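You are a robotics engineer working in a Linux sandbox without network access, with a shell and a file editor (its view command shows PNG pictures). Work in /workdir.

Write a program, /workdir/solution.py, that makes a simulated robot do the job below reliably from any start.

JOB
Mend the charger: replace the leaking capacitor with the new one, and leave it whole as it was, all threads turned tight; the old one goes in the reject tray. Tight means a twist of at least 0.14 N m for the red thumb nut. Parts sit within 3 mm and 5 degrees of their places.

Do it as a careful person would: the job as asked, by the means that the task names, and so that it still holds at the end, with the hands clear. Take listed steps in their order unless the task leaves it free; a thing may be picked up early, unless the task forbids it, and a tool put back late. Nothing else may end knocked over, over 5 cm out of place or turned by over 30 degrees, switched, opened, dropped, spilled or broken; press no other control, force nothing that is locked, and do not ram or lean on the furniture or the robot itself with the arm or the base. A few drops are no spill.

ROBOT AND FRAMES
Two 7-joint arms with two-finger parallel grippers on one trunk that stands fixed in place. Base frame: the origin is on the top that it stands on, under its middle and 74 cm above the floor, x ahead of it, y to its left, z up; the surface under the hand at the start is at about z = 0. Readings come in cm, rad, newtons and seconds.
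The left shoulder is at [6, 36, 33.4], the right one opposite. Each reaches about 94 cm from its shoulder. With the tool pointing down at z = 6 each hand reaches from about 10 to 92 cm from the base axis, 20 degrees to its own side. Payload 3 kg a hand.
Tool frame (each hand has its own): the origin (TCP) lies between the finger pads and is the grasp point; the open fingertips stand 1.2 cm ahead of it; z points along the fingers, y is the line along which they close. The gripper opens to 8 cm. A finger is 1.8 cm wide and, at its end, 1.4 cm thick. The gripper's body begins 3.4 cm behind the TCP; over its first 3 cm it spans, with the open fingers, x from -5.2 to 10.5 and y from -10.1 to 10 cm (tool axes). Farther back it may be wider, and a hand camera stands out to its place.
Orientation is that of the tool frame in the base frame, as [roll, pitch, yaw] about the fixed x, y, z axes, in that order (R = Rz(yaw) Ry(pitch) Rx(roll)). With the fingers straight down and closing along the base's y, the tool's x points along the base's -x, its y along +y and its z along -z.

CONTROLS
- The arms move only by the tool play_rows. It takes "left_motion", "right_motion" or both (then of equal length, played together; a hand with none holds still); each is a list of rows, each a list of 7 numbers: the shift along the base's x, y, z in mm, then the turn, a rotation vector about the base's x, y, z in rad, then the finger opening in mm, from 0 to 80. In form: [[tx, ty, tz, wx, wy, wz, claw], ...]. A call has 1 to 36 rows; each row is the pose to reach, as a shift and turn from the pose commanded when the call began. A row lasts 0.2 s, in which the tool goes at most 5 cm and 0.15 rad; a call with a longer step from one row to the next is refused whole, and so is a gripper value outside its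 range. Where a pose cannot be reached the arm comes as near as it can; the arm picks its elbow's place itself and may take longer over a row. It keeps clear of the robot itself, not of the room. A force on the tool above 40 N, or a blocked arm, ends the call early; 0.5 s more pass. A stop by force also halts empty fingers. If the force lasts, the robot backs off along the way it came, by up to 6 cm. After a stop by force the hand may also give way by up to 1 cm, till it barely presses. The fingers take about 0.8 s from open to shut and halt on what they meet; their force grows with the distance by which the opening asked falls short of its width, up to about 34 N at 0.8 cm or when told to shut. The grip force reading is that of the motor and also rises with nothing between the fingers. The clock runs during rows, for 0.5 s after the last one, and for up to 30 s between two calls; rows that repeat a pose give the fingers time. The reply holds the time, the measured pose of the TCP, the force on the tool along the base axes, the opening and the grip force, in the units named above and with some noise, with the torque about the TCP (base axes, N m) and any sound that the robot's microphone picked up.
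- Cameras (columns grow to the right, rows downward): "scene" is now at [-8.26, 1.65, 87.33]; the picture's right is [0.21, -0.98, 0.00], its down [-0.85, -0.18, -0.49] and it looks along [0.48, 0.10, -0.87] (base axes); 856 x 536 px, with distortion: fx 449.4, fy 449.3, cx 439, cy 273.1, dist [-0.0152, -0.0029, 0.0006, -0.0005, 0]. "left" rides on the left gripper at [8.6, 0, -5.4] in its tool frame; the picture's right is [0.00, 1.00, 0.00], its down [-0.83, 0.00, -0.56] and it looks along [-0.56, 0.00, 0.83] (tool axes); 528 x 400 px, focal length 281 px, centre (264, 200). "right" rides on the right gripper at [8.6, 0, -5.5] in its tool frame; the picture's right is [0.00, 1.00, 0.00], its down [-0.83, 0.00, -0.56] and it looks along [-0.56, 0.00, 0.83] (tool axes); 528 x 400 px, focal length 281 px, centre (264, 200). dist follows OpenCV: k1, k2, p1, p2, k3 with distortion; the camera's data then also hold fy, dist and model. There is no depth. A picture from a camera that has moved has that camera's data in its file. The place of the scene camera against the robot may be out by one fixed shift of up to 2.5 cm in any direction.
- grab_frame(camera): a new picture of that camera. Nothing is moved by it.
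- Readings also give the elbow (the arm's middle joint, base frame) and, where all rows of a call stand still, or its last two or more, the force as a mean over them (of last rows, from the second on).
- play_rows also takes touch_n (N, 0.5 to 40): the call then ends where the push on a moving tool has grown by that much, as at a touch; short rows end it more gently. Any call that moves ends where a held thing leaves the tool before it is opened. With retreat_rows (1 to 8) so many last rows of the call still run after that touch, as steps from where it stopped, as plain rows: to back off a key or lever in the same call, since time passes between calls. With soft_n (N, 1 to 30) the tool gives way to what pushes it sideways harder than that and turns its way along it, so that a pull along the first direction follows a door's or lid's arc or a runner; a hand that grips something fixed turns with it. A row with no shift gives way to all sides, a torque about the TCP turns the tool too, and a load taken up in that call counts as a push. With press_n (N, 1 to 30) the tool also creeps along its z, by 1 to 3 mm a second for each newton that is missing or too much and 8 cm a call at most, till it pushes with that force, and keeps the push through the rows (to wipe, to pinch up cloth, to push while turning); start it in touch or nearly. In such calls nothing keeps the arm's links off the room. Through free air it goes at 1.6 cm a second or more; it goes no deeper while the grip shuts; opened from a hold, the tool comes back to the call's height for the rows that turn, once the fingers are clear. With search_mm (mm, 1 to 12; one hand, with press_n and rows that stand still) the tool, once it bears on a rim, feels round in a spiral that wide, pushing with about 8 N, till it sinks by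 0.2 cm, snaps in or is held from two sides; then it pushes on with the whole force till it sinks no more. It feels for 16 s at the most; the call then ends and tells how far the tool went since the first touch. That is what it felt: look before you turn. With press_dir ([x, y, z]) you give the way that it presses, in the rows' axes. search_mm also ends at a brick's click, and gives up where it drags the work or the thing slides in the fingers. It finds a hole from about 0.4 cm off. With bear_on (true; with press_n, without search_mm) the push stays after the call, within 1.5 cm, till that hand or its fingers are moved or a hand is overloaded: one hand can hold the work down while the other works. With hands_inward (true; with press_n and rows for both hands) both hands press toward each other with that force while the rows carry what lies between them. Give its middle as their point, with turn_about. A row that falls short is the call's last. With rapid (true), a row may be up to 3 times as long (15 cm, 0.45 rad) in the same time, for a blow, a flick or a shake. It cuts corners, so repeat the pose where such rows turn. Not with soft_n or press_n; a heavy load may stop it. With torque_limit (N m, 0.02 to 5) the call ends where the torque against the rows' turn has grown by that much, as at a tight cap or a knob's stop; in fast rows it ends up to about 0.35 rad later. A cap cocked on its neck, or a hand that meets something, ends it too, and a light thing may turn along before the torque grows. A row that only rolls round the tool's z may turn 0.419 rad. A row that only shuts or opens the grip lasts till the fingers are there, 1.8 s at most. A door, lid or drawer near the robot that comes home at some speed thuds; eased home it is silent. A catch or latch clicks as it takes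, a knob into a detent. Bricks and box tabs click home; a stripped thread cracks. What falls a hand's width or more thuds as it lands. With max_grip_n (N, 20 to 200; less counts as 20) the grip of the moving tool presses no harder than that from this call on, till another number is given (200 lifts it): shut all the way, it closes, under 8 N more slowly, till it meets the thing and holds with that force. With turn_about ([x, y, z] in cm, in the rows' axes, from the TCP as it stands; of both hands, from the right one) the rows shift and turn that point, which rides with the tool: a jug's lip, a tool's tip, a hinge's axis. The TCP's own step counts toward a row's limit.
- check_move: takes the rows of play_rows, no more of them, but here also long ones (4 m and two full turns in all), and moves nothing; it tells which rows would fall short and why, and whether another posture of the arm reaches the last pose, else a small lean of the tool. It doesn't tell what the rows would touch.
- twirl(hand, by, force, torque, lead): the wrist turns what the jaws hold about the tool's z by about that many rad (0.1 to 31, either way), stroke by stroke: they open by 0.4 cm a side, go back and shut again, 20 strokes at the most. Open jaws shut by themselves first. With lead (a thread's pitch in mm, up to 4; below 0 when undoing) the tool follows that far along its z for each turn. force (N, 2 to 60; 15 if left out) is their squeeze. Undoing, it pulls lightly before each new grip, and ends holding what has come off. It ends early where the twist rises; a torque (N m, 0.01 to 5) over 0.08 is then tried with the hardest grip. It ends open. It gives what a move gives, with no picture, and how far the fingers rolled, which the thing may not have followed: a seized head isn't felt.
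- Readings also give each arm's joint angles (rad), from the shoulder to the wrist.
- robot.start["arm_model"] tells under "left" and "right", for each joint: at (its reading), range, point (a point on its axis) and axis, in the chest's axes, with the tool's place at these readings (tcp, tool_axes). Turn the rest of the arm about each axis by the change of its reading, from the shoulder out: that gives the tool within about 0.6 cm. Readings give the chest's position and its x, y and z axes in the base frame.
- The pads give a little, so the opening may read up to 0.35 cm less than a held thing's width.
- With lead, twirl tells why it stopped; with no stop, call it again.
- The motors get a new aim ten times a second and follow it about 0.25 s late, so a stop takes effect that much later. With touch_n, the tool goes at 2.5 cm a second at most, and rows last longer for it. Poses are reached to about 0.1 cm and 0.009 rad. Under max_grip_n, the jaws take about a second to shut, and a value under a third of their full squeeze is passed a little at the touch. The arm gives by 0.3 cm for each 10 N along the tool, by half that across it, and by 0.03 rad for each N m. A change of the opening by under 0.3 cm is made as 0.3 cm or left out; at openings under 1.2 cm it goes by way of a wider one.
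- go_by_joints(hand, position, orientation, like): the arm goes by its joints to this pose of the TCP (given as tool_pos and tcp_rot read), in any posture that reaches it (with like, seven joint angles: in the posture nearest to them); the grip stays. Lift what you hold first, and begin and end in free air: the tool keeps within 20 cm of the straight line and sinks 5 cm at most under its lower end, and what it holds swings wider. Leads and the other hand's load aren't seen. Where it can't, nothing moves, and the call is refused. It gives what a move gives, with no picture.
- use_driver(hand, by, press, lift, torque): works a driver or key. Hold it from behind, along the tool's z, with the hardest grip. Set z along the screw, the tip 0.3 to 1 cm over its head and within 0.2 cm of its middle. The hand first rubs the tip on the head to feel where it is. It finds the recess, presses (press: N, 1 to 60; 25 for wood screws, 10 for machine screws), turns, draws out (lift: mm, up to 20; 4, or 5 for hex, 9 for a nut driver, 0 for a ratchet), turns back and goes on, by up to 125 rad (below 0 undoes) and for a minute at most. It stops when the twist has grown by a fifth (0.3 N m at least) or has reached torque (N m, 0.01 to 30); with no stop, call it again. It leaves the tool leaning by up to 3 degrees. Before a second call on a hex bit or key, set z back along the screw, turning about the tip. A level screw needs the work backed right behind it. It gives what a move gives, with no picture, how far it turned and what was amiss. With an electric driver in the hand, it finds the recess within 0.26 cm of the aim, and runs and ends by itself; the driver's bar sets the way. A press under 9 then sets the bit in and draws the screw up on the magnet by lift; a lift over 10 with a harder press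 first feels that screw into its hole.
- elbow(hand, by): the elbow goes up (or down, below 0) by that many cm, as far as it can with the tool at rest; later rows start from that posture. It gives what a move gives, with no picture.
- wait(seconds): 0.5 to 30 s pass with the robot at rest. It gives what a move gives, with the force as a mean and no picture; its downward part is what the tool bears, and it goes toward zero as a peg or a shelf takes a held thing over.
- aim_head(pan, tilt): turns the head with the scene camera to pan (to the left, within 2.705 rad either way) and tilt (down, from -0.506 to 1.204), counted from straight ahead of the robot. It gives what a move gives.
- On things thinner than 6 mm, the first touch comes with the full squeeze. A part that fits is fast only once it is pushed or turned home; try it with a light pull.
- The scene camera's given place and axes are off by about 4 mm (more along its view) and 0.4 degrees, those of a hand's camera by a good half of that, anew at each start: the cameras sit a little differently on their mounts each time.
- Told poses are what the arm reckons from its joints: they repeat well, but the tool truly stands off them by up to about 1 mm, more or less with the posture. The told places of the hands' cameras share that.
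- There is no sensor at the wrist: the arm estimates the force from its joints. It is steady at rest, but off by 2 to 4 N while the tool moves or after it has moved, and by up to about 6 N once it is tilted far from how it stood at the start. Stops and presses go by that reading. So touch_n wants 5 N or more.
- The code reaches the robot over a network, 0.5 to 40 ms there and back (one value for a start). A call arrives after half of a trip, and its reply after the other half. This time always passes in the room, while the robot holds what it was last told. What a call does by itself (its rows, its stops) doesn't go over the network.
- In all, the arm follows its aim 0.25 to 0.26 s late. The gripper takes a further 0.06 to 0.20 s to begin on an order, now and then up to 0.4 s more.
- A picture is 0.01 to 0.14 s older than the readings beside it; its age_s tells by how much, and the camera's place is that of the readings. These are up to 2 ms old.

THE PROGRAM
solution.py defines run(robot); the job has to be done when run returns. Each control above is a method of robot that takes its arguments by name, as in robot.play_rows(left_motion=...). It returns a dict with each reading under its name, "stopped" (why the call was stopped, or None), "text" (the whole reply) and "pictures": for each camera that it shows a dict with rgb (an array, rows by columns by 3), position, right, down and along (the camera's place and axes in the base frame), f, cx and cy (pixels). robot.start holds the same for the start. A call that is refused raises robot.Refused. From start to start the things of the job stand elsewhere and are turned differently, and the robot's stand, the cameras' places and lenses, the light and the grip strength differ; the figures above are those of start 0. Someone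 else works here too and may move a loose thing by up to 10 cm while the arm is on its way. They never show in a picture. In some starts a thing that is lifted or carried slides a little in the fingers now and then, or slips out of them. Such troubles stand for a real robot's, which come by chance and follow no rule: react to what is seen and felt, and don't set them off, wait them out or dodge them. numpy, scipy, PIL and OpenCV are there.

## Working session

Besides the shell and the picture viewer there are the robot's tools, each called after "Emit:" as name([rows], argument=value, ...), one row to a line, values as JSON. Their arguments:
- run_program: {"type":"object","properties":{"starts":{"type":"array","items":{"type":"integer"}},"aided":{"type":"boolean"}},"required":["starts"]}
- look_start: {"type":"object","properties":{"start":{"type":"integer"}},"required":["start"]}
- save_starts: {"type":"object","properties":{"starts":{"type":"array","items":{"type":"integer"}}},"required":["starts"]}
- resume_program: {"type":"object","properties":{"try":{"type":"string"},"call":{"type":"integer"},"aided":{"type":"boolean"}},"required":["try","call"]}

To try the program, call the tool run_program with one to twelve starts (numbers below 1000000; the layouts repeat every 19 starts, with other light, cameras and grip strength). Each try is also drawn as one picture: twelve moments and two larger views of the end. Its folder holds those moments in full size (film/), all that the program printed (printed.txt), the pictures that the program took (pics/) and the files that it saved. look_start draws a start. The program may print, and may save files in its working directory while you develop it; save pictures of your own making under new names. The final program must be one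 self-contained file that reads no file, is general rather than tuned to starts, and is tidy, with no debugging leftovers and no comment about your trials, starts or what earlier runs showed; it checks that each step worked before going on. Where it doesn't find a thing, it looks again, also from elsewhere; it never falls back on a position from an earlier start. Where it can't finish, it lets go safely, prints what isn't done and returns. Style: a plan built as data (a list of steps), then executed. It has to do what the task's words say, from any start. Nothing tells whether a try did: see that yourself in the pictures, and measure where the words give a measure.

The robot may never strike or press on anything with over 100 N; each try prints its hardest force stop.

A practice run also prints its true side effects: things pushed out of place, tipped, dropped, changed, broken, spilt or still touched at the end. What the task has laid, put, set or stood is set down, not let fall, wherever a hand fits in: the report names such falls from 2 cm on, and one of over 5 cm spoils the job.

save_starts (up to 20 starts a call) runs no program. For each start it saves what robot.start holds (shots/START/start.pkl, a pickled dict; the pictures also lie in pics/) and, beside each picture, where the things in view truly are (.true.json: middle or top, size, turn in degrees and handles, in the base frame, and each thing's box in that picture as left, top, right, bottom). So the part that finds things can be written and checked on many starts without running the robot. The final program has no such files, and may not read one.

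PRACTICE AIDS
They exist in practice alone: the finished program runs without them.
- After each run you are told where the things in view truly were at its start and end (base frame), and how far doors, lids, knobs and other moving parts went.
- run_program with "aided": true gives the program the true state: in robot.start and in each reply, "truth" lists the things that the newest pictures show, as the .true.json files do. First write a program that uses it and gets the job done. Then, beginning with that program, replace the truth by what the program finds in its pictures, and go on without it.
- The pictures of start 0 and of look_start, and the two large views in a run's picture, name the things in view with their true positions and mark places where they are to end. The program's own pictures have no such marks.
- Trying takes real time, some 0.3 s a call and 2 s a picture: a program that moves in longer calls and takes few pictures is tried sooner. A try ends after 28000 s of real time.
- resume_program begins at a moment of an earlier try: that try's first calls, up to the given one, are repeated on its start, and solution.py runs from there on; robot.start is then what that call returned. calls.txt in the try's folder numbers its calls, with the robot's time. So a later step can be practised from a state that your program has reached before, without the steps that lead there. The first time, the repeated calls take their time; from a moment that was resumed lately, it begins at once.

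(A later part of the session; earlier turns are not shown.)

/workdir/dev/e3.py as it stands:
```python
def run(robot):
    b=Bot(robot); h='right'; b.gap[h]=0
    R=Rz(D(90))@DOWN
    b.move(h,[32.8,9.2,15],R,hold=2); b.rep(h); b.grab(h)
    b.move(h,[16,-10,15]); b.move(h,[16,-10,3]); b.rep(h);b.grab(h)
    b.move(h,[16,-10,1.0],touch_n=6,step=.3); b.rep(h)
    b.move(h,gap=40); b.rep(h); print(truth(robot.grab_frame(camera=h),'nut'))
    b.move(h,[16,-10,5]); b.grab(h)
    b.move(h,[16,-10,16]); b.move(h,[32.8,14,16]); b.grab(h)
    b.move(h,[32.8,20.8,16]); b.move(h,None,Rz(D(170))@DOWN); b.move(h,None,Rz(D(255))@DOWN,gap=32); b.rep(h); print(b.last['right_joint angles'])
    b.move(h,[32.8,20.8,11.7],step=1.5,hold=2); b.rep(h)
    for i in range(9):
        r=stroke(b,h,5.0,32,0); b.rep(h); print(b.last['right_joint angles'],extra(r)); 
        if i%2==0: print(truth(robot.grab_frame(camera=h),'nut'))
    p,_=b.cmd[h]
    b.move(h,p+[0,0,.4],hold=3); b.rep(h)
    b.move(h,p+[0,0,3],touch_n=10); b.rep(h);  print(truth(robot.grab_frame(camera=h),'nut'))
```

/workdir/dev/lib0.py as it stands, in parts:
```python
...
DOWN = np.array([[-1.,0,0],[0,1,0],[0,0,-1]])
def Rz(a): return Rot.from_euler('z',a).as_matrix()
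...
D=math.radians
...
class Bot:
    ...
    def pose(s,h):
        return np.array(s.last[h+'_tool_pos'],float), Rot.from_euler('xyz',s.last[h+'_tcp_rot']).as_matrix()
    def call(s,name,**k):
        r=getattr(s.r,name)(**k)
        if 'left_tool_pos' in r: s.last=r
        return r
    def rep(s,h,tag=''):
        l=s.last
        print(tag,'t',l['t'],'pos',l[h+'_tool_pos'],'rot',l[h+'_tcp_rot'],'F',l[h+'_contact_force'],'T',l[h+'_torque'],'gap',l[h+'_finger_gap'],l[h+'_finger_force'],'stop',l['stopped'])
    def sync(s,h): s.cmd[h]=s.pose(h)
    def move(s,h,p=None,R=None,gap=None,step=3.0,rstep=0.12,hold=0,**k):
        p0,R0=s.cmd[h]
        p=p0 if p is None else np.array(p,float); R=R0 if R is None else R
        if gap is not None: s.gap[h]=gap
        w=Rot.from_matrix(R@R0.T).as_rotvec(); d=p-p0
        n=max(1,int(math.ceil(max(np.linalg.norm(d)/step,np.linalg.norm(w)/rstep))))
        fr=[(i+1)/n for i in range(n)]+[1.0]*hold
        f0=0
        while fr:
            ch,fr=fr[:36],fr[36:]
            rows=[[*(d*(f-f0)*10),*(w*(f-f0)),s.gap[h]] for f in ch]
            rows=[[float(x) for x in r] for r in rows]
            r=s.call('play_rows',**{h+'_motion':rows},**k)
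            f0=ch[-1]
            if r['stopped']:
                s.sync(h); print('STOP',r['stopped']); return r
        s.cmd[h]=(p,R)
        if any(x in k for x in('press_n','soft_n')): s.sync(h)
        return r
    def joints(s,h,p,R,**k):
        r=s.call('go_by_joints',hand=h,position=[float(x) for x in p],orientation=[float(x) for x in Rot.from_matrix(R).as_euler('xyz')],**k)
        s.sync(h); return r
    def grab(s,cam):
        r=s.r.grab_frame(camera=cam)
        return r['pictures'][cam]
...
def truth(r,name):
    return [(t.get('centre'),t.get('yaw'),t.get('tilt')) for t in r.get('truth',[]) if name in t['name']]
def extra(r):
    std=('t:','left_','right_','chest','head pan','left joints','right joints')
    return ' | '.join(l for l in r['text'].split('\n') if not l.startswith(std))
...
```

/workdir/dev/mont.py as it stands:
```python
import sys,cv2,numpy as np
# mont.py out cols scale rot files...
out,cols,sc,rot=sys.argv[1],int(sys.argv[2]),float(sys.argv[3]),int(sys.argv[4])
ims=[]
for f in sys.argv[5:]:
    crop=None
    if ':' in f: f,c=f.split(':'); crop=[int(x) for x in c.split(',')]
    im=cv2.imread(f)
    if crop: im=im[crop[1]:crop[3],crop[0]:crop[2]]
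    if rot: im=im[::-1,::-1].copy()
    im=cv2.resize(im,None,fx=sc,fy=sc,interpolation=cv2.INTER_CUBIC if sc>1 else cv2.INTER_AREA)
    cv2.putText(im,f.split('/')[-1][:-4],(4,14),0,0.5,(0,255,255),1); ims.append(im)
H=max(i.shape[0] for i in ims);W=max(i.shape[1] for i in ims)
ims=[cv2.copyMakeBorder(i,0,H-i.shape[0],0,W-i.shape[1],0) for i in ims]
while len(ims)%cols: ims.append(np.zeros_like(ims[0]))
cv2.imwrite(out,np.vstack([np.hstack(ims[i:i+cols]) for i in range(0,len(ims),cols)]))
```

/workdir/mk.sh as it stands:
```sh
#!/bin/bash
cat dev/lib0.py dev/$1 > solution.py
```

View /workdir/runs/006_start0/film.png

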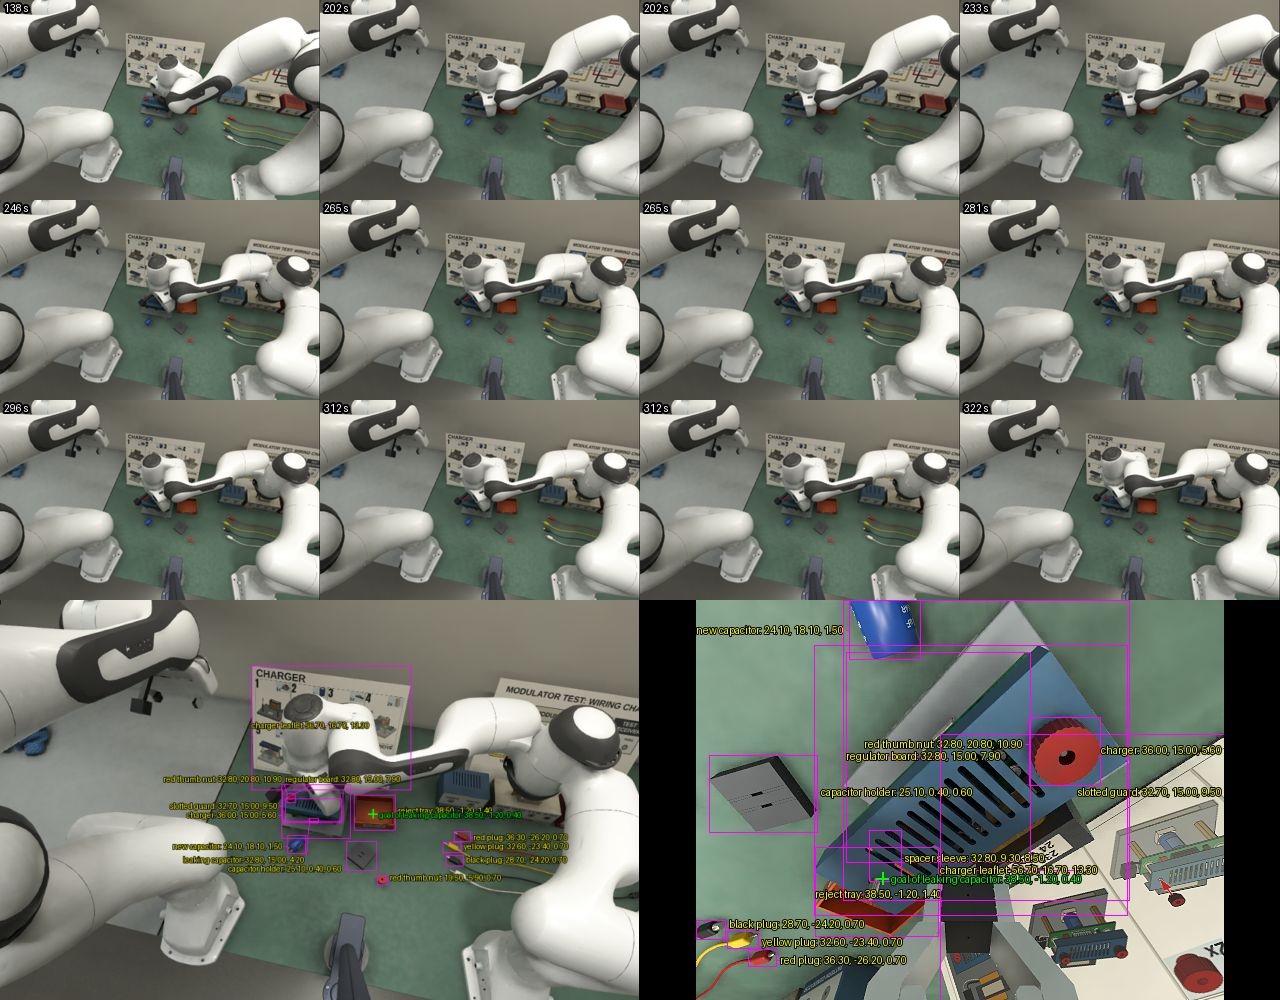

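```bash
cd /workdir
python3 - <<'E'
s=open('dev/lib0.py').read()
a=s.index("    def move(s,h"); b=s.index("    def joints(")
new='''    def move(s,h,p=None,R=None,gap=None,step=3.5,rstep=0.13,hold=0,check=True,**k):
        p0,R0=s.cmd[h]
        p=p0 if p is None else np.array(p,float); R=R0 if R is None else R
        if gap is not None: s.gap[h]=gap
        ax=np.cross(R0[:,2],R[:,2]); an=math.atan2(np.linalg.norm(ax),R0[:,2]@R[:,2])
        sw=ax/np.linalg.norm(ax)*an if an>1e-6 else np.zeros(3)
        M=(Rot.from_rotvec(sw).as_matrix()@R0).T@R; tw=math.atan2(M[1,0],M[0,0])
        sh=np.array([6,36 if h=='left' else -36]); sg=1 if h=='right' else -1
        az=lambda p,R:math.atan2(*((p-21*R[:,2])[:2]-sh)[::-1])
        j7=s.last[h+'_joint angles'][6]+sg*(az(p,R)-az(p0,R0))
        tw=min((tw,tw+2*math.pi,tw-2*math.pi),key=lambda t:abs(j7+sg*t+0.785))
        d=p-p0
        n=max(1,int(math.ceil(max(np.linalg.norm(d)/step,(an+abs(tw))/rstep))))
        if np.linalg.norm(d)<1e-6 and an<1e-6: n=max(1,int(math.ceil(abs(tw)/0.38)))
        fr=[(i+1)/n for i in range(n)]+[1.0]*hold
        at=lambda f:Rot.from_rotvec(sw*f).as_matrix()@R0@Rz(tw*f)
        f0=0
        while fr:
            ch,fr=fr[:36],fr[36:]
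            rows=[[*(d*(f-f0)*10),*Rot.from_matrix(at(f)@at(f0).T).as_rotvec(),s.gap[h]] for f in ch]
            rows=[[float(x) for x in r] for r in rows]
            r=s.call('play_rows',**{h+'_motion':rows},**k)
            f0=ch[-1]
            if r['stopped']:
                s.sync(h); print('STOP',r['stopped'][:150])
                if not k: raise RuntimeError('stopped')
                return r
        s.cmd[h]=(p,R)
        if any(x in k for x in('press_n','soft_n')): s.sync(h)
        elif check:
            pm,Rm=s.pose(h)
            if np.linalg.norm(pm-p)>0.6 or Rot.from_matrix(Rm@R.T).magnitude()>0.05:
                s.rep(h); print(extra(r)); raise RuntimeError('short')
        return r
'''
s=s[:a]+new+s[b:]
s=s.replace("'stop',l['stopped'])","'j7',l[h+'_joint angles'][6])")
open('dev/lib0.py','w').write(s)
E
sed -i 's/^    b.move(h,\[32.8,9.2,15\],R,hold=2)/    b.move(h,None,R); b.call("elbow",hand=h,by=20); b.sync(h); print(b.last["right_joint angles"])\n&/' dev/e3.py;  ./mk.sh e3.py
```

```text
(no output)
```

Emit:
resume_program(try="runs/005_start0", call=23, aided=true)

```text
start 0: the program ran to its end; ended at 329 s after 36 calls; force stops 0; side effects: power nut is still touched; picture: runs/007_start0/film.png
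truly, at the start (base frame, cm): regulator board middle [32.8, 15.0, 7.9], turned -90.0 degrees; slotted guard middle [32.8, 15.0, 9.5], turned -90.0 degrees; new capacitor middle [24.1, 18.1, 1.5], turned 151.0 degrees; red thumb nut middle [32.8, 20.8, 10.9], turned -90.0 degrees; red thumb nut middle [32.8, 9.2, 10.9], turned -90.0 degrees; leaking capacitor middle [32.8, 15.0, 4.2], turned -90.0 degrees; reject tray top [38.5, -1.2, 0.4], turned 97.0 degrees; charger leaflet middle [56.7, 16.7, 13.3], turned -89.0 degrees; reject tray middle [38.5, -1.2, 1.4], turned -83.0 degrees; charger middle [36.0, 15.0, 5.6], turned -90.0 degrees; red plug middle [36.3, -26.2, 0.7], turned -20.0 degrees; yellow plug middle [32.6, -23.4, 0.7], turned -20.0 degrees; capacitor holder middle [25.1, 0.4, 0.6], turned -119.0 degrees; black plug middle [28.7, -24.2, 0.7], turned -20.0 degrees
truly, at the end (base frame, cm): regulator board middle [32.8, 15.0, 7.9], turned -90.0 degrees; spacer sleeve middle [32.8, 20.8, 8.5], turned -90.0 degrees; slotted guard middle [32.8, 15.0, 9.5], turned -90.0 degrees; new capacitor middle [24.1, 18.1, 1.5], turned 151.0 degrees; red thumb nut middle [32.9, 20.8, 14.6], turned -48.0 degrees; red thumb nut middle [16.0, -10.0, 0.7], turned -158.0 degrees; leaking capacitor middle [32.8, 15.0, 4.2], turned -90.0 degrees; reject tray top [38.5, -1.2, 0.4], turned 97.0 degrees; charger middle [36.0, 15.0, 5.6], turned -90.0 degrees; charger leaflet middle [56.7, 16.7, 13.3], turned -89.0 degrees; capacitor holder middle [25.1, 0.4, 0.6], turned -119.0 degrees; reject tray middle [38.5, -1.2, 1.4], turned -83.0 degrees
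T [-0.04, -0.1, -0.05] gap 3.17 0.0 j7 -3.578
[-1.461, -0.534, 2.546, 1.901, 0.394, 0.824, -3.578]
 t 260.5 pos [32.84, 20.81, 11.72] rot [3.138, 0.0, 1.305] F [0.4, 1.3, 0.3] T [-0.14, 0.03, 0.04] gap 3.17 0.1 j7 -3.608
 t 267.5 pos [32.76, 20.79, 11.72] rot [3.142, -0.004, 1.312] F [-3.3, -0.8, 0.8] T [-0.04, -0.03, -0.06] gap 1.96 34.0 j7 -3.478
[-1.724, -0.548, 2.841, 1.916, 0.239, 0.707, -3.478] 
[([32.8, 20.8, 11.0], -171.0, 0), ([16.0, -10.0, 0.7], -158.0, 0)]
 t 274.9 pos [32.73, 20.74, 11.81] rot [-3.142, -0.005, 1.316] F [-3.5, -1.1, 0.3] T [-0.05, -0.07, 0.02] gap 2.1 34.3 j7 -3.48
[-1.726, -0.545, 2.843, 1.92, 0.237, 0.705, -3.48] 
 t 282.2 pos [32.72, 20.72, 11.86] rot [3.138, -0.002, 1.313] F [-3.1, 1.4, -1.3] T [-0.16, -0.05, 0.02] gap 2.06 33.9 j7 -3.478
[-1.71, -0.546, 2.827, 1.918, 0.244, 0.712, -3.478] 
[([32.8, 20.8, 11.1], 43.0, 0), ([16.0, -10.0, 0.7], -158.0, 0)]
 t 289.2 pos [32.74, 20.73, 11.96] rot [-3.141, 0.0, 1.314] F [-3.5, -1.4, 0.4] T [0.04, -0.16, -0.02] gap 1.96 34.1 j7 -3.47
[-1.738, -0.541, 2.855, 1.916, 0.223, 0.716, -3.47] 
 t 296.6 pos [32.74, 20.74, 12.1] rot [3.136, -0.002, 1.312] F [-2.9, 0.2, -1.2] T [-0.09, -0.07, -0.08] gap 2.1 34.4 j7 -3.482
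[-1.703, -0.543, 2.819, 1.918, 0.246, 0.716, -3.482] 
[([32.8, 20.8, 11.3], -110.0, 0), ([16.0, -10.0, 0.7], -158.0, 0)]
 t 304.1 pos [32.75, 20.77, 12.12] rot [-3.142, -0.002, 1.311] F [-3.3, -0.1, 0.2] T [-0.05, -0.11, -0.08] gap 2.06 33.8 j7 -3.48
[-1.714, -0.543, 2.829, 1.915, 0.246, 0.719, -3.48] 
 t 311.1 pos [32.71, 20.75, 12.19] rot [3.14, 0.0, 1.318] F [-3.7, -1.6, -1.7] T [0.14, -0.17, -0.02] gap 1.98 33.8 j7 -3.47
[-1.738, -0.538, 2.855, 1.916, 0.218, 0.717, -3.47] 
[([32.8, 20.8, 11.4], 99.0, 0), ([16.0, -10.0, 0.7], -158.0, 0)]
 t 318.3 pos [32.75, 20.79, 12.34] rot [3.135, -0.002, 1.309] F [-0.5, 0.4, 0.7] T [-0.03, 0.02, -0.05] gap 2.1 34.2 j7 -3.478
[-1.693, -0.543, 2.808, 1.916, 0.25, 0.723, -3.478] 
 t 325.5 pos [32.79, 20.79, 12.42] rot [3.14, 0.004, 1.316] F [-1.7, 0.6, -0.6] T [-0.1, -0.04, -0.07] gap 2.07 33.7 j7 -3.468
[-1.737, -0.536, 2.852, 1.913, 0.218, 0.728, -3.468] 
[([32.8, 20.8, 11.5], -48.0, 0), ([16.0, -10.0, 0.7], -158.0, 0)]
 t 326.9 pos [32.81, 20.76, 12.79] rot [3.141, 0.004, 1.311] F [-0.9, 1.7, -0.7] T [-0.14, -0.16, -0.06] gap 2.07 34.3 j7 -3.463
 t 328.5 pos [32.83, 20.74, 15.42] rot [3.141, 0.004, 1.309] F [0.4, 1.1, 0.1] T [-0.05, 0.0, -0.09] gap 2.07 34.6 j7 -3.501
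[([32.9, 20.8, 14.6], -48.0, 0), ([16.0, -10.0, 0.7], -158.0, 0)]
```

```bash
cd /workdir; R=$(ls -d runs/* | tail -1); head -12 $R/printed.txt; ls $R/pics/*.png | tr '\n' ' '; tail -1 $R/calls.txt
```

```text
[0.393, 0.279, 0.63, 2.302, -0.274, 0.632, -0.342]
 t 242.2 pos [32.78, 9.15, 14.99] rot [-3.137, 0.002, -1.569] F [0.8, -0.3, -0.5] T [0.12, 0.08, -0.08] gap 1.96 33.8 j7 -0.339
 t 246.3 pos [15.95, -9.94, 2.92] rot [-3.138, 0.002, -1.569] F [-0.6, -0.3, -0.4] T [0.04, -0.08, 0.1] gap 1.96 33.8 j7 -1.464
STOP stopped in row 7 (right hand): the force on the tool changed by as much as was asked; the commanded pose now lies on the row's line, as far along as t
 t 248.5 pos [15.97, -9.99, 1.51] rot [-3.137, 0.002, -1.569] F [-1.7, 0.6, 0.4] T [-0.03, -0.1, -0.01] gap 1.96 33.5 j7 -1.527
 t 249.5 pos [15.97, -9.99, 1.51] rot [-3.137, 0.002, -1.569] F [-0.8, 0.5, -1.0] T [-0.02, -0.12, 0.01] gap 3.98 0.2 j7 -1.527
[([32.8, 20.8, 10.9], -90.0, 0), ([16.0, -10.0, 0.7], -158.0, 0)]
 t 259.0 pos [32.81, 20.78, 15.96] rot [3.138, 0.0, 1.314] F [-1.3, 1.3, 0.1] T [-0.04, -0.1, -0.05] gap 3.17 0.0 j7 -3.578
[-1.461, -0.534, 2.546, 1.901, 0.394, 0.824, -3.578]
 t 260.5 pos [32.84, 20.81, 11.72] rot [3.138, 0.0, 1.305] F [0.4, 1.3, 0.3] T [-0.14, 0.03, 0.04] gap 3.17 0.1 j7 -3.608
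 t 267.5 pos [32.76, 20.79, 11.72] rot [3.142, -0.004, 1.312] F [-3.3, -0.8, 0.8] T [-0.04, -0.03, -0.06] gap 1.96 34.0 j7 -3.478
[-1.724, -0.548, 2.841, 1.916, 0.239, 0.707, -3.478] 
runs/007_start0/pics/036_right.png runs/007_start0/pics/040_right.png runs/007_start0/pics/043_right.png runs/007_start0/pics/047_right.png runs/007_start0/pics/049_right.png runs/007_start0/pics/052_right.png runs/007_start0/pics/059_right.png runs/007_start0/pics/063_right.png runs/007_start0/pics/066_right.png runs/007_start0/pics/070_right.png runs/007_start0/pics/074_right.png runs/007_start0/pics/077_right.png 59 328.5 s grab_frame
```

```bash
cd /workdir; P=runs/007_start0/pics; python3 dev/mont.py /tmp/m.png 3 1.2 1 $P/036_right.png $P/040_right.png $P/043_right.png $P/047_right.png $P/049_right.png $P/052_right.png
```

```text
(no output)
```

View /tmp/m.png

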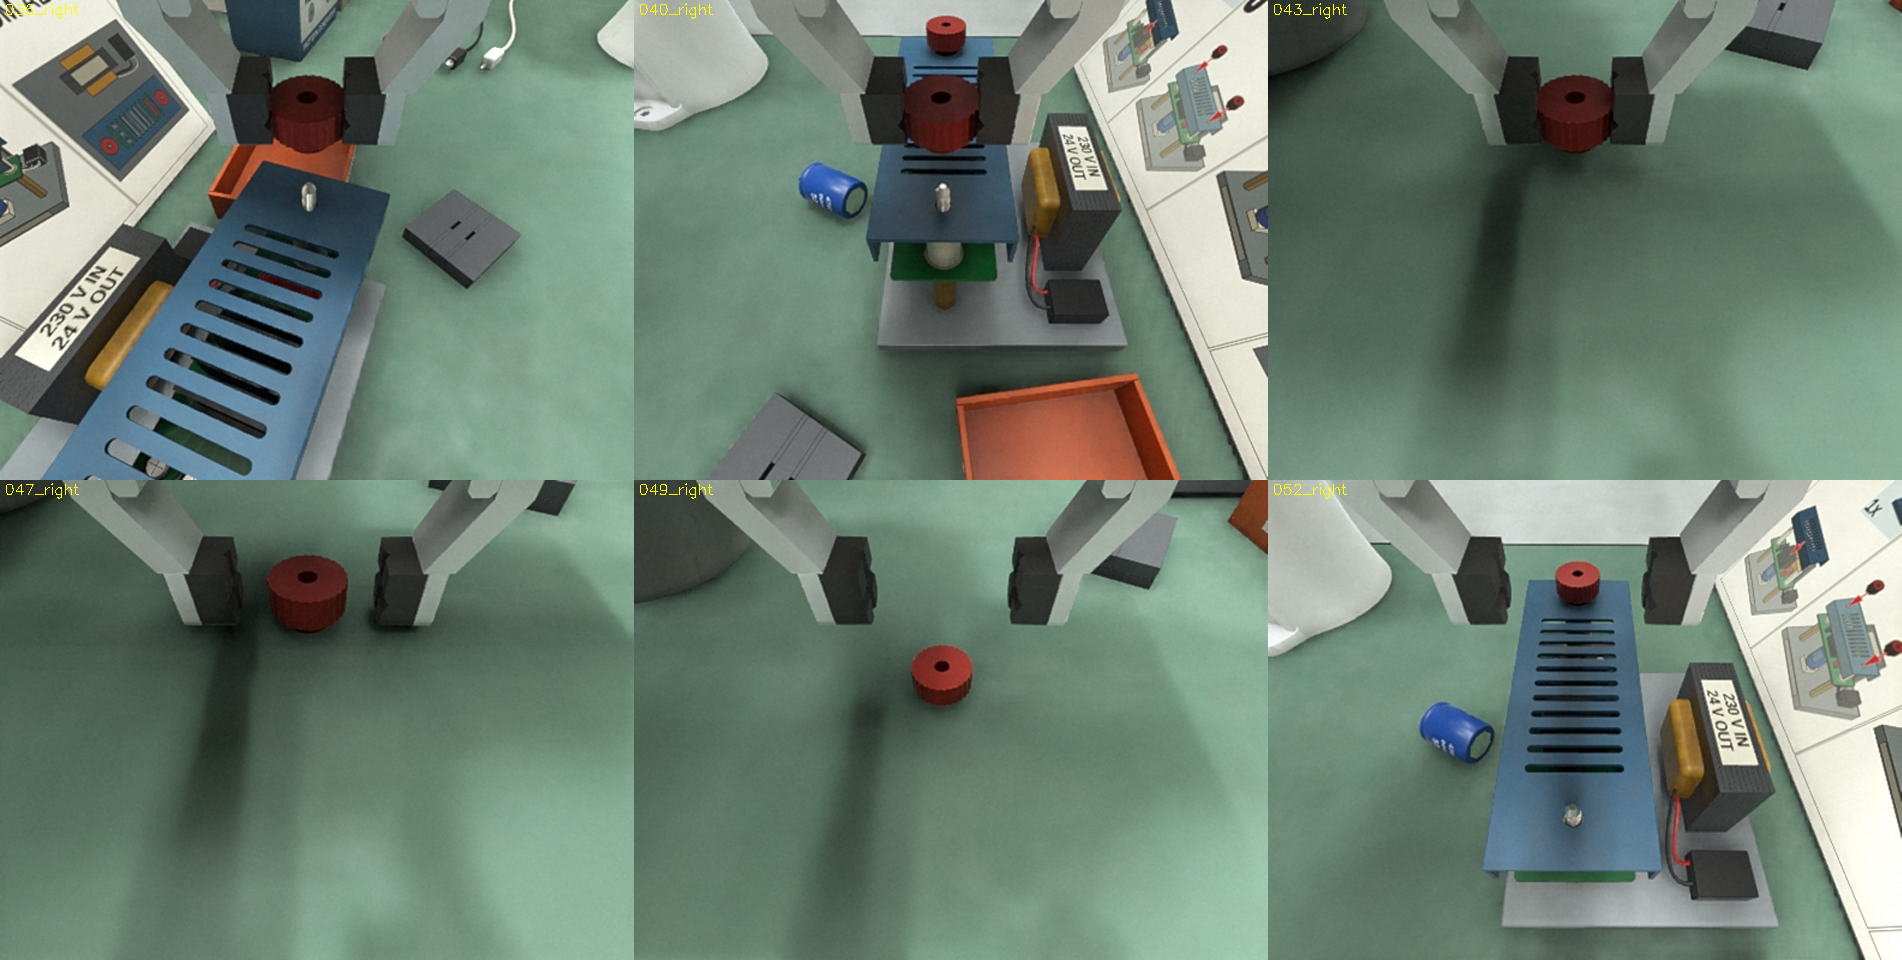

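```bash
cd /workdir
cat > dev/e3.py <<'E'
def run(robot):
    b=Bot(robot); h='right'; b.gap[h]=0
    R=Rz(D(90))@DOWN
    def T(*n):
        r=robot.grab_frame(camera=h); print('   ',[(k,truth(r,k)) for k in n])
    def down(x,y,z,g):
        b.move(h,[x,y,17]); b.move(h,[x,y,z+1.0]); b.move(h,[x,y,z-1.0],touch_n=6,step=.3); b.rep(h,'touch'); b.move(h,gap=g)
    b.move(h,[30,10,22],R); b.joints(h,[30,10,22],R,like=[1.0,0.2,0,2.0,0,1.0,-0.5]); print(b.last['right_joint angles'])
    down(21,-10,1.5,40); b.move(h,[21,-10,17],gap=75)
    b.move(h,[32.8,15,17]); b.move(h,[32.8,15,10.3],hold=2); b.grab(h); b.move(h,gap=0); b.rep(h,'guard'); T('guard')
    b.move(h,[32.8,15,13],step=.5); b.rep(h); T('guard','sleeve');  b.move(h,[32.8,15,17])
    down(16,12,1.6,75); T('guard'); b.move(h,[16,12,17],gap=30); b.move(h,[32.8,15,17]); T('sleeve')
    b.move(h,[32.8,20.8,17]); b.grab(h)
    for y,x in((9.2,16),(20.8,21)):
        b.move(h,[32.8,y,17],gap=30); b.move(h,[32.8,y,9.6],hold=2); b.grab(h); b.move(h,gap=0); b.rep(h,'sleeve')
        b.move(h,[32.8,y,15],step=.7); T('sleeve'); down(x,-15,2.7,30); b.move(h,[x,-15,6]); T('sleeve'); b.move(h,[x,-15,17])
    b.move(h,[32.8,15,17],gap=70); b.grab(h); b.move(h,[32.8,22,17]); b.grab(h)
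    print(b.last['right_joint angles'])
    print([t for t in robot.grab_frame(camera=h)['truth'] if 'sleeve' in t['name'] or 'board' in t['name']])
E
./mk.sh e3.py
```

```text
(no output)
```

Emit:
resume_program(try="runs/007_start0", call=59, aided=true)

```text
start 0: the program crashed; ended at 373 s after 32 calls; force stops 0; side effects: power sleeve is still touched; picture: runs/008_start0/film.png
truly, at the start (base frame, cm): regulator board middle [32.8, 15.0, 7.9], turned -90.0 degrees; slotted guard middle [32.8, 15.0, 9.5], turned -90.0 degrees; new capacitor middle [24.1, 18.1, 1.5], turned 151.0 degrees; red thumb nut middle [32.8, 20.8, 10.9], turned -90.0 degrees; red thumb nut middle [32.8, 9.2, 10.9], turned -90.0 degrees; leaking capacitor middle [32.8, 15.0, 4.2], turned -90.0 degrees; reject tray top [38.5, -1.2, 0.4], turned 97.0 degrees; charger leaflet middle [56.7, 16.7, 13.3], turned -89.0 degrees; reject tray middle [38.5, -1.2, 1.4], turned -83.0 degrees; charger middle [36.0, 15.0, 5.6], turned -90.0 degrees; red plug middle [36.3, -26.2, 0.7], turned -20.0 degrees; yellow plug middle [32.6, -23.4, 0.7], turned -20.0 degrees; capacitor holder middle [25.1, 0.4, 0.6], turned -119.0 degrees; black plug middle [28.7, -24.2, 0.7], turned -20.0 degrees
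truly, at the end (base frame, cm): regulator board middle [32.8, 15.0, 7.9], turned -90.0 degrees; spacer sleeve middle [32.8, 20.8, 8.5], turned -90.0 degrees; spacer sleeve middle [17.2, -13.1, 15.8], turned -90.0 degrees; slotted guard middle [16.0, 12.0, 0.8], turned -90.0 degrees; new capacitor middle [24.1, 18.1, 1.5], turned 151.0 degrees; red thumb nut middle [21.0, -10.2, 0.7], turned 147.0 degrees; red thumb nut middle [16.0, -10.0, 0.7], turned -158.0 degrees; leaking capacitor middle [32.8, 15.0, 4.2], turned -90.0 degrees; reject tray top [38.5, -1.2, 0.4], turned 97.0 degrees; capacitor holder middle [25.1, 0.4, 0.6], turned -119.0 degrees; yellow plug middle [32.6, -23.4, 0.7], turned -20.0 degrees; reject tray middle [38.5, -1.2, 1.4], turned -83.0 degrees; charger middle [36.0, 15.0, 5.6], turned -90.0 degrees; charger leaflet middle [56.7, 16.7, 13.3], turned -89.0 degrees
18, 0.068, 0.171, 2.3, -0.014, 0.773, -0.468]
STOP stopped in row 5 (right hand): the force on the tool changed by as much as was asked; the commanded pose now lies on the row's line, as far along as t
touch t 342.4 pos [21.03, -10.1, 1.64] rot [-3.141, -0.002, -1.569] F [0.7, -0.9, -0.8] T [-0.02, 0.13, -0.04] gap 2.06 33.6 j7 0.014
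guard t 350.3 pos [32.77, 15.06, 10.29] rot [3.142, -0.002, -1.569] F [-0.8, 1.3, 0.0] T [-0.15, -0.16, -0.06] gap 5.47 34.4 j7 -0.218
    [('guard', [([32.8, 15.0, 9.5], -90.0, 0)])]
 t 352.1 pos [32.73, 15.01, 12.99] rot [3.142, -0.002, -1.569] F [-0.2, 1.2, -1.6] T [-0.08, -0.1, -0.11] gap 5.47 34.4 j7 -0.246
    [('guard', [([32.7, 14.9, 12.2], -90.0, 0)]), ('sleeve', [([32.8, 20.8, 8.5], -90.0, 0)])]
STOP stopped in row 6 (right hand): the force on the tool changed by as much as was asked; the commanded pose now lies on the row's line, as far along as t
touch t 358.0 pos [15.97, 12.08, 1.63] rot [3.142, -0.002, -1.569] F [-2.7, 0.0, 2.8] T [-0.07, -0.26, -0.05] gap 5.47 34.2 j7 0.248
    [('guard', [([16.0, 12.0, 0.8], -90.0, 0)])]
    [('sleeve', [([32.8, 20.8, 8.5], -90.0, 0), ([32.8, 9.2, 8.5], -90.0, 0)])]
sleeve t 367.3 pos [32.74, 9.09, 9.59] rot [-3.141, -0.003, -1.569] F [-1.2, 1.0, 0.6] T [-0.02, -0.08, -0.05] gap 1.43 34.4 j7 -0.265
    [('sleeve', [([32.8, 20.8, 8.5], -90.0, 0), ([32.8, 9.2, 13.9], -90.0, 0)])]
 t 372.9 pos [17.22, -13.21, 16.85] rot [-3.141, -0.003, -1.569] F [-0.2, 0.9, -0.1] T [-0.2, -0.02, 0.02] gap 1.43 34.0 j7 -1.344
right hand out of reach, approached as far as the arm can: row 9 (row 9: joint 2, 4 at its end (1 is at the shoulder); short by 2.2 cm and 0.0 rad)
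Traceback (most recent call last):
  File "solution.py", line 100, in run
    b.move(h,[32.8,y,15],step=.7); T('sleeve'); down(x,-15,2.7,30); b.move(h,[x,-15,6]); T('sleeve'); b.move(h,[x,-15,17])
                                                ~~~~^^^^^^^^^^^^^^
  File "solution.py", line 91, in down
    b.move(h,[x,y,17]); b.move(h,[x,y,z+1.0]); b.move(h,[x,y,z-1.0],touch_n=6,step=.3); b.rep(h,'touch'); b.move(h,gap=g)
    ~~~~~~^^^^^^^^^^^^
  File "solution.py", line 59, in move
    s.rep(h); print(extra(r)); raise RuntimeError('short')
                               ^^^^^^^^^^^^^^^^^^^^^^^^^^^
RuntimeError: short
```

```bash
cd /workdir; R=$(ls -d runs/* | tail -1); head -8 $R/printed.txt; ls $R/pics/*.png | tr '\n' ' '; tail -1 $R/calls.txt; python3 dev/mont.py /tmp/m.png 4 0.9 1 $R/pics/*right.png
```

```text
[0.918, 0.068, 0.171, 2.3, -0.014, 0.773, -0.468]
STOP stopped in row 5 (right hand): the force on the tool changed by as much as was asked; the commanded pose now lies on the row's line, as far along as t
touch t 342.4 pos [21.03, -10.1, 1.64] rot [-3.141, -0.002, -1.569] F [0.7, -0.9, -0.8] T [-0.02, 0.13, -0.04] gap 2.06 33.6 j7 0.014
guard t 350.3 pos [32.77, 15.06, 10.29] rot [3.142, -0.002, -1.569] F [-0.8, 1.3, 0.0] T [-0.15, -0.16, -0.06] gap 5.47 34.4 j7 -0.218
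    [('guard', [([32.8, 15.0, 9.5], -90.0, 0)])]
 t 352.1 pos [32.73, 15.01, 12.99] rot [3.142, -0.002, -1.569] F [-0.2, 1.2, -1.6] T [-0.08, -0.1, -0.11] gap 5.47 34.4 j7 -0.246
    [('guard', [([32.7, 14.9, 12.2], -90.0, 0)]), ('sleeve', [([32.8, 20.8, 8.5], -90.0, 0)])]
STOP stopped in row 6 (right hand): the force on the tool changed by as much as was asked; the commanded pose now lies on the row's line, as far along as t
runs/008_start0/pics/078_right.png runs/008_start0/pics/089_right.png runs/008_start0/pics/091_right.png runs/008_start0/pics/093_right.png runs/008_start0/pics/099_right.png runs/008_start0/pics/103_right.png runs/008_start0/pics/105_right.png runs/008_start0/pics/108_right.png runs/008_start0/pics/111_right.png 91 372.9 s play_rows
```

View /tmp/m.png

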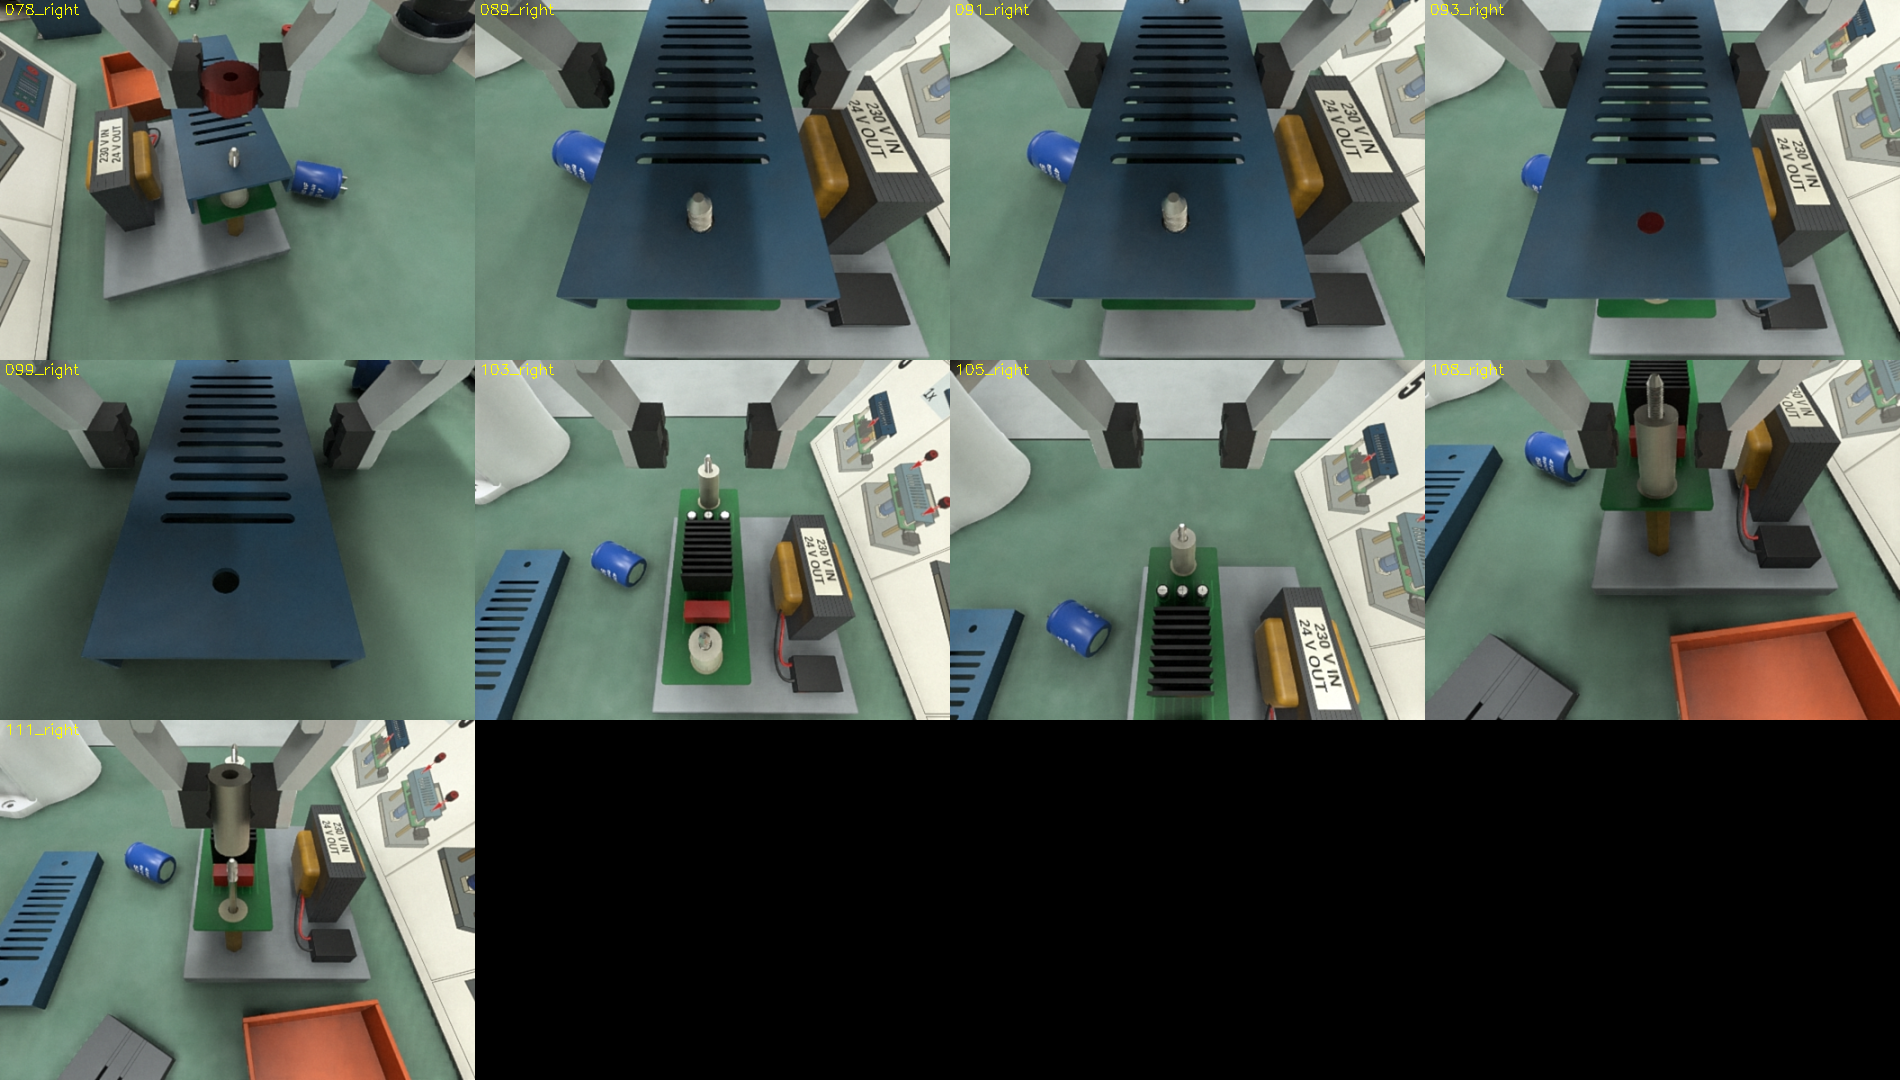

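```bash
cd /workdir
cat >> dev/lib0.py <<'E'
def helpers(robot,b,h):
    def T(*n):
        r=robot.grab_frame(camera=h); print('   ',[(k,truth(r,k)) for k in n])
    def down(x,y,z,g):
        b.move(h,[x,y,17]); b.move(h,[x,y,z+1.0]); b.move(h,[x,y,z-1.0],touch_n=6,step=.3); b.rep(h,'touch'); b.move(h,gap=g)
    return T,down
E
sed -i "s/print('STOP',r\['stopped'\]\[:150\])/print('STOP',r['stopped'][:70])/" dev/lib0.py
cat > dev/e3.py <<'E'
def run(robot):
    b=Bot(robot); h='right'; b.gap[h]=0
    R=Rz(D(90))@DOWN
    T,down=helpers(robot,b,h)
    b.joints(h,[26,-8,22],R,like=[1.0,0.2,0,2.0,0,1.0,-0.5])
    down(26,-11,2.7,30); b.move(h,[26,-11,6]); T('sleeve'); b.move(h,[26,-11,17])
    y=20.8
    b.move(h,[32.8,y,17],gap=30); b.move(h,[32.8,y,9.6],hold=2); b.move(h,gap=0); b.rep(h,'sleeve')
    b.move(h,[32.8,y,15],step=.7); down(30,-11,2.7,30); b.move(h,[30,-11,17])
    b.move(h,[32.8,15,17],gap=70); b.grab(h)
    b.move(h,[32.8,15,8.5],gap=55,hold=2); b.grab(h); b.move(h,gap=0); b.rep(h,'board')
    b.move(h,[32.8,15,14],step=.7); T('board'); down(22,28,1.8,55); T('board'); b.move(h,[22,28,17])
    b.move(h,[32.8,15,17],gap=70); b.grab(h)
    b.move(h,[32.8,15,17],DOWN); b.grab(h);b.move(h,[29,15,11],DOWN,gap=80) if 0 else 0
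    b.move(h,[24,15,12],DOWN); b.grab(h)
    b.move(h,[24,15,17],DOWN); b.move(h,[32.8,15,17],Rz(D(90))@DOWN)
    print(b.last['right_joint angles'])
    print([t for t in robot.grab_frame(camera=h)['truth'] if 'sleeve' in t['name'] or 'board' in t['name']])
E
./mk.sh e3.py
```

```text
(no output)
```

Emit:
resume_program(try="runs/008_start0", call=91, aided=true)

```text
start 0: the program crashed; ended at 413 s after 25 calls; force stops 0; side effects: regulator is still touched; picture: runs/009_start0/film.png
truly, at the start (base frame, cm): regulator board middle [32.8, 15.0, 7.9], turned -90.0 degrees; slotted guard middle [32.8, 15.0, 9.5], turned -90.0 degrees; new capacitor middle [24.1, 18.1, 1.5], turned 151.0 degrees; red thumb nut middle [32.8, 20.8, 10.9], turned -90.0 degrees; red thumb nut middle [32.8, 9.2, 10.9], turned -90.0 degrees; leaking capacitor middle [32.8, 15.0, 4.2], turned -90.0 degrees; reject tray top [38.5, -1.2, 0.4], turned 97.0 degrees; charger leaflet middle [56.7, 16.7, 13.3], turned -89.0 degrees; reject tray middle [38.5, -1.2, 1.4], turned -83.0 degrees; charger middle [36.0, 15.0, 5.6], turned -90.0 degrees; red plug middle [36.3, -26.2, 0.7], turned -20.0 degrees; yellow plug middle [32.6, -23.4, 0.7], turned -20.0 degrees; capacitor holder middle [25.1, 0.4, 0.6], turned -119.0 degrees; black plug middle [28.7, -24.2, 0.7], turned -20.0 degrees
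truly, at the end (base frame, cm): regulator board middle [25.6, 23.7, 15.4], turned -90.0 degrees; spacer sleeve middle [30.0, -11.0, 1.6], turned -90.0 degrees; spacer sleeve middle [26.0, -10.9, 1.6], turned -90.0 degrees; slotted guard middle [16.0, 12.0, 0.8], turned -90.0 degrees; new capacitor middle [24.1, 18.1, 1.5], turned 151.0 degrees; red thumb nut middle [21.0, -10.2, 0.7], turned 147.0 degrees; red thumb nut middle [16.0, -10.0, 0.7], turned -158.0 degrees; leaking capacitor middle [32.8, 15.0, 4.2], turned -90.0 degrees; charger middle [36.0, 15.0, 5.6], turned -90.0 degrees; capacitor holder middle [25.1, 0.4, 0.6], turned -119.0 degrees; reject tray middle [38.5, -1.2, 1.4], turned -83.0 degrees; charger leaflet middle [56.7, 16.7, 13.3], turned -89.0 degrees
STOP stopped in row 6 (right hand): the force on the tool changed by as muc
touch t 380.1 pos [26.05, -11.02, 2.69] rot [3.141, 0.002, -1.569] F [-1.4, 0.2, 0.4] T [0.01, -0.17, 0.02] gap 1.43 33.3 j7 0.14
    [('sleeve', [([32.8, 20.8, 8.5], -90.0, 0), ([26.0, -10.9, 1.6], -90.0, 0)])]
sleeve t 389.9 pos [32.77, 20.82, 9.69] rot [3.141, 0.002, -1.569] F [-1.3, 0.9, 0.3] T [-0.02, -0.25, -0.08] gap 1.43 33.8 j7 -0.002
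STOP stopped in row 5 (right hand): the force on the tool changed by as muc
touch t 398.9 pos [29.98, -10.97, 2.8] rot [-3.141, 0.0, -1.573] F [0.8, 0.3, 0.6] T [0.02, 0.16, 0.0] gap 1.43 34.1 j7 0.045
board t 408.4 pos [32.76, 14.93, 8.52] rot [3.141, 0.0, -1.569] F [-0.2, 1.1, 0.4] T [0.0, -0.11, -0.02] gap 2.95 33.5 j7 -0.977
    [('board', [([32.8, 15.1, 13.4], -90.0, 0)])]
 t 412.8 pos [25.56, 23.66, 16.01] rot [3.141, 0.0, -1.569] F [-1.7, 2.7, -0.5] T [-0.19, -0.09, -0.03] gap 2.95 33.9 j7 -0.471
right hand out of reach, approached as far as the arm can: row 4 (row 4: the arm would meet the other arm; short by 2.3 cm and 0.0 rad)
Traceback (most recent call last):
  File "solution.py", line 102, in run
    b.move(h,[32.8,15,14],step=.7); T('board'); down(22,28,1.8,55); T('board'); b.move(h,[22,28,17])
                                                ~~~~^^^^^^^^^^^^^^
  File "solution.py", line 89, in down
    b.move(h,[x,y,17]); b.move(h,[x,y,z+1.0]); b.move(h,[x,y,z-1.0],touch_n=6,step=.3); b.rep(h,'touch'); b.move(h,gap=g)
    ~~~~~~^^^^^^^^^^^^
  File "solution.py", line 59, in move
    s.rep(h); print(extra(r)); raise RuntimeError('short')
                               ^^^^^^^^^^^^^^^^^^^^^^^^^^^
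RuntimeError: short
```

```bash
cd /workdir; R=$(ls -d runs/* | tail -1); tail -1 $R/calls.txt; python3 dev/mont.py /tmp/m.png 3 1.1 1 $(ls $R/pics/*right.png | tail -9)
```

```text
116 412.8 s play_rows
```

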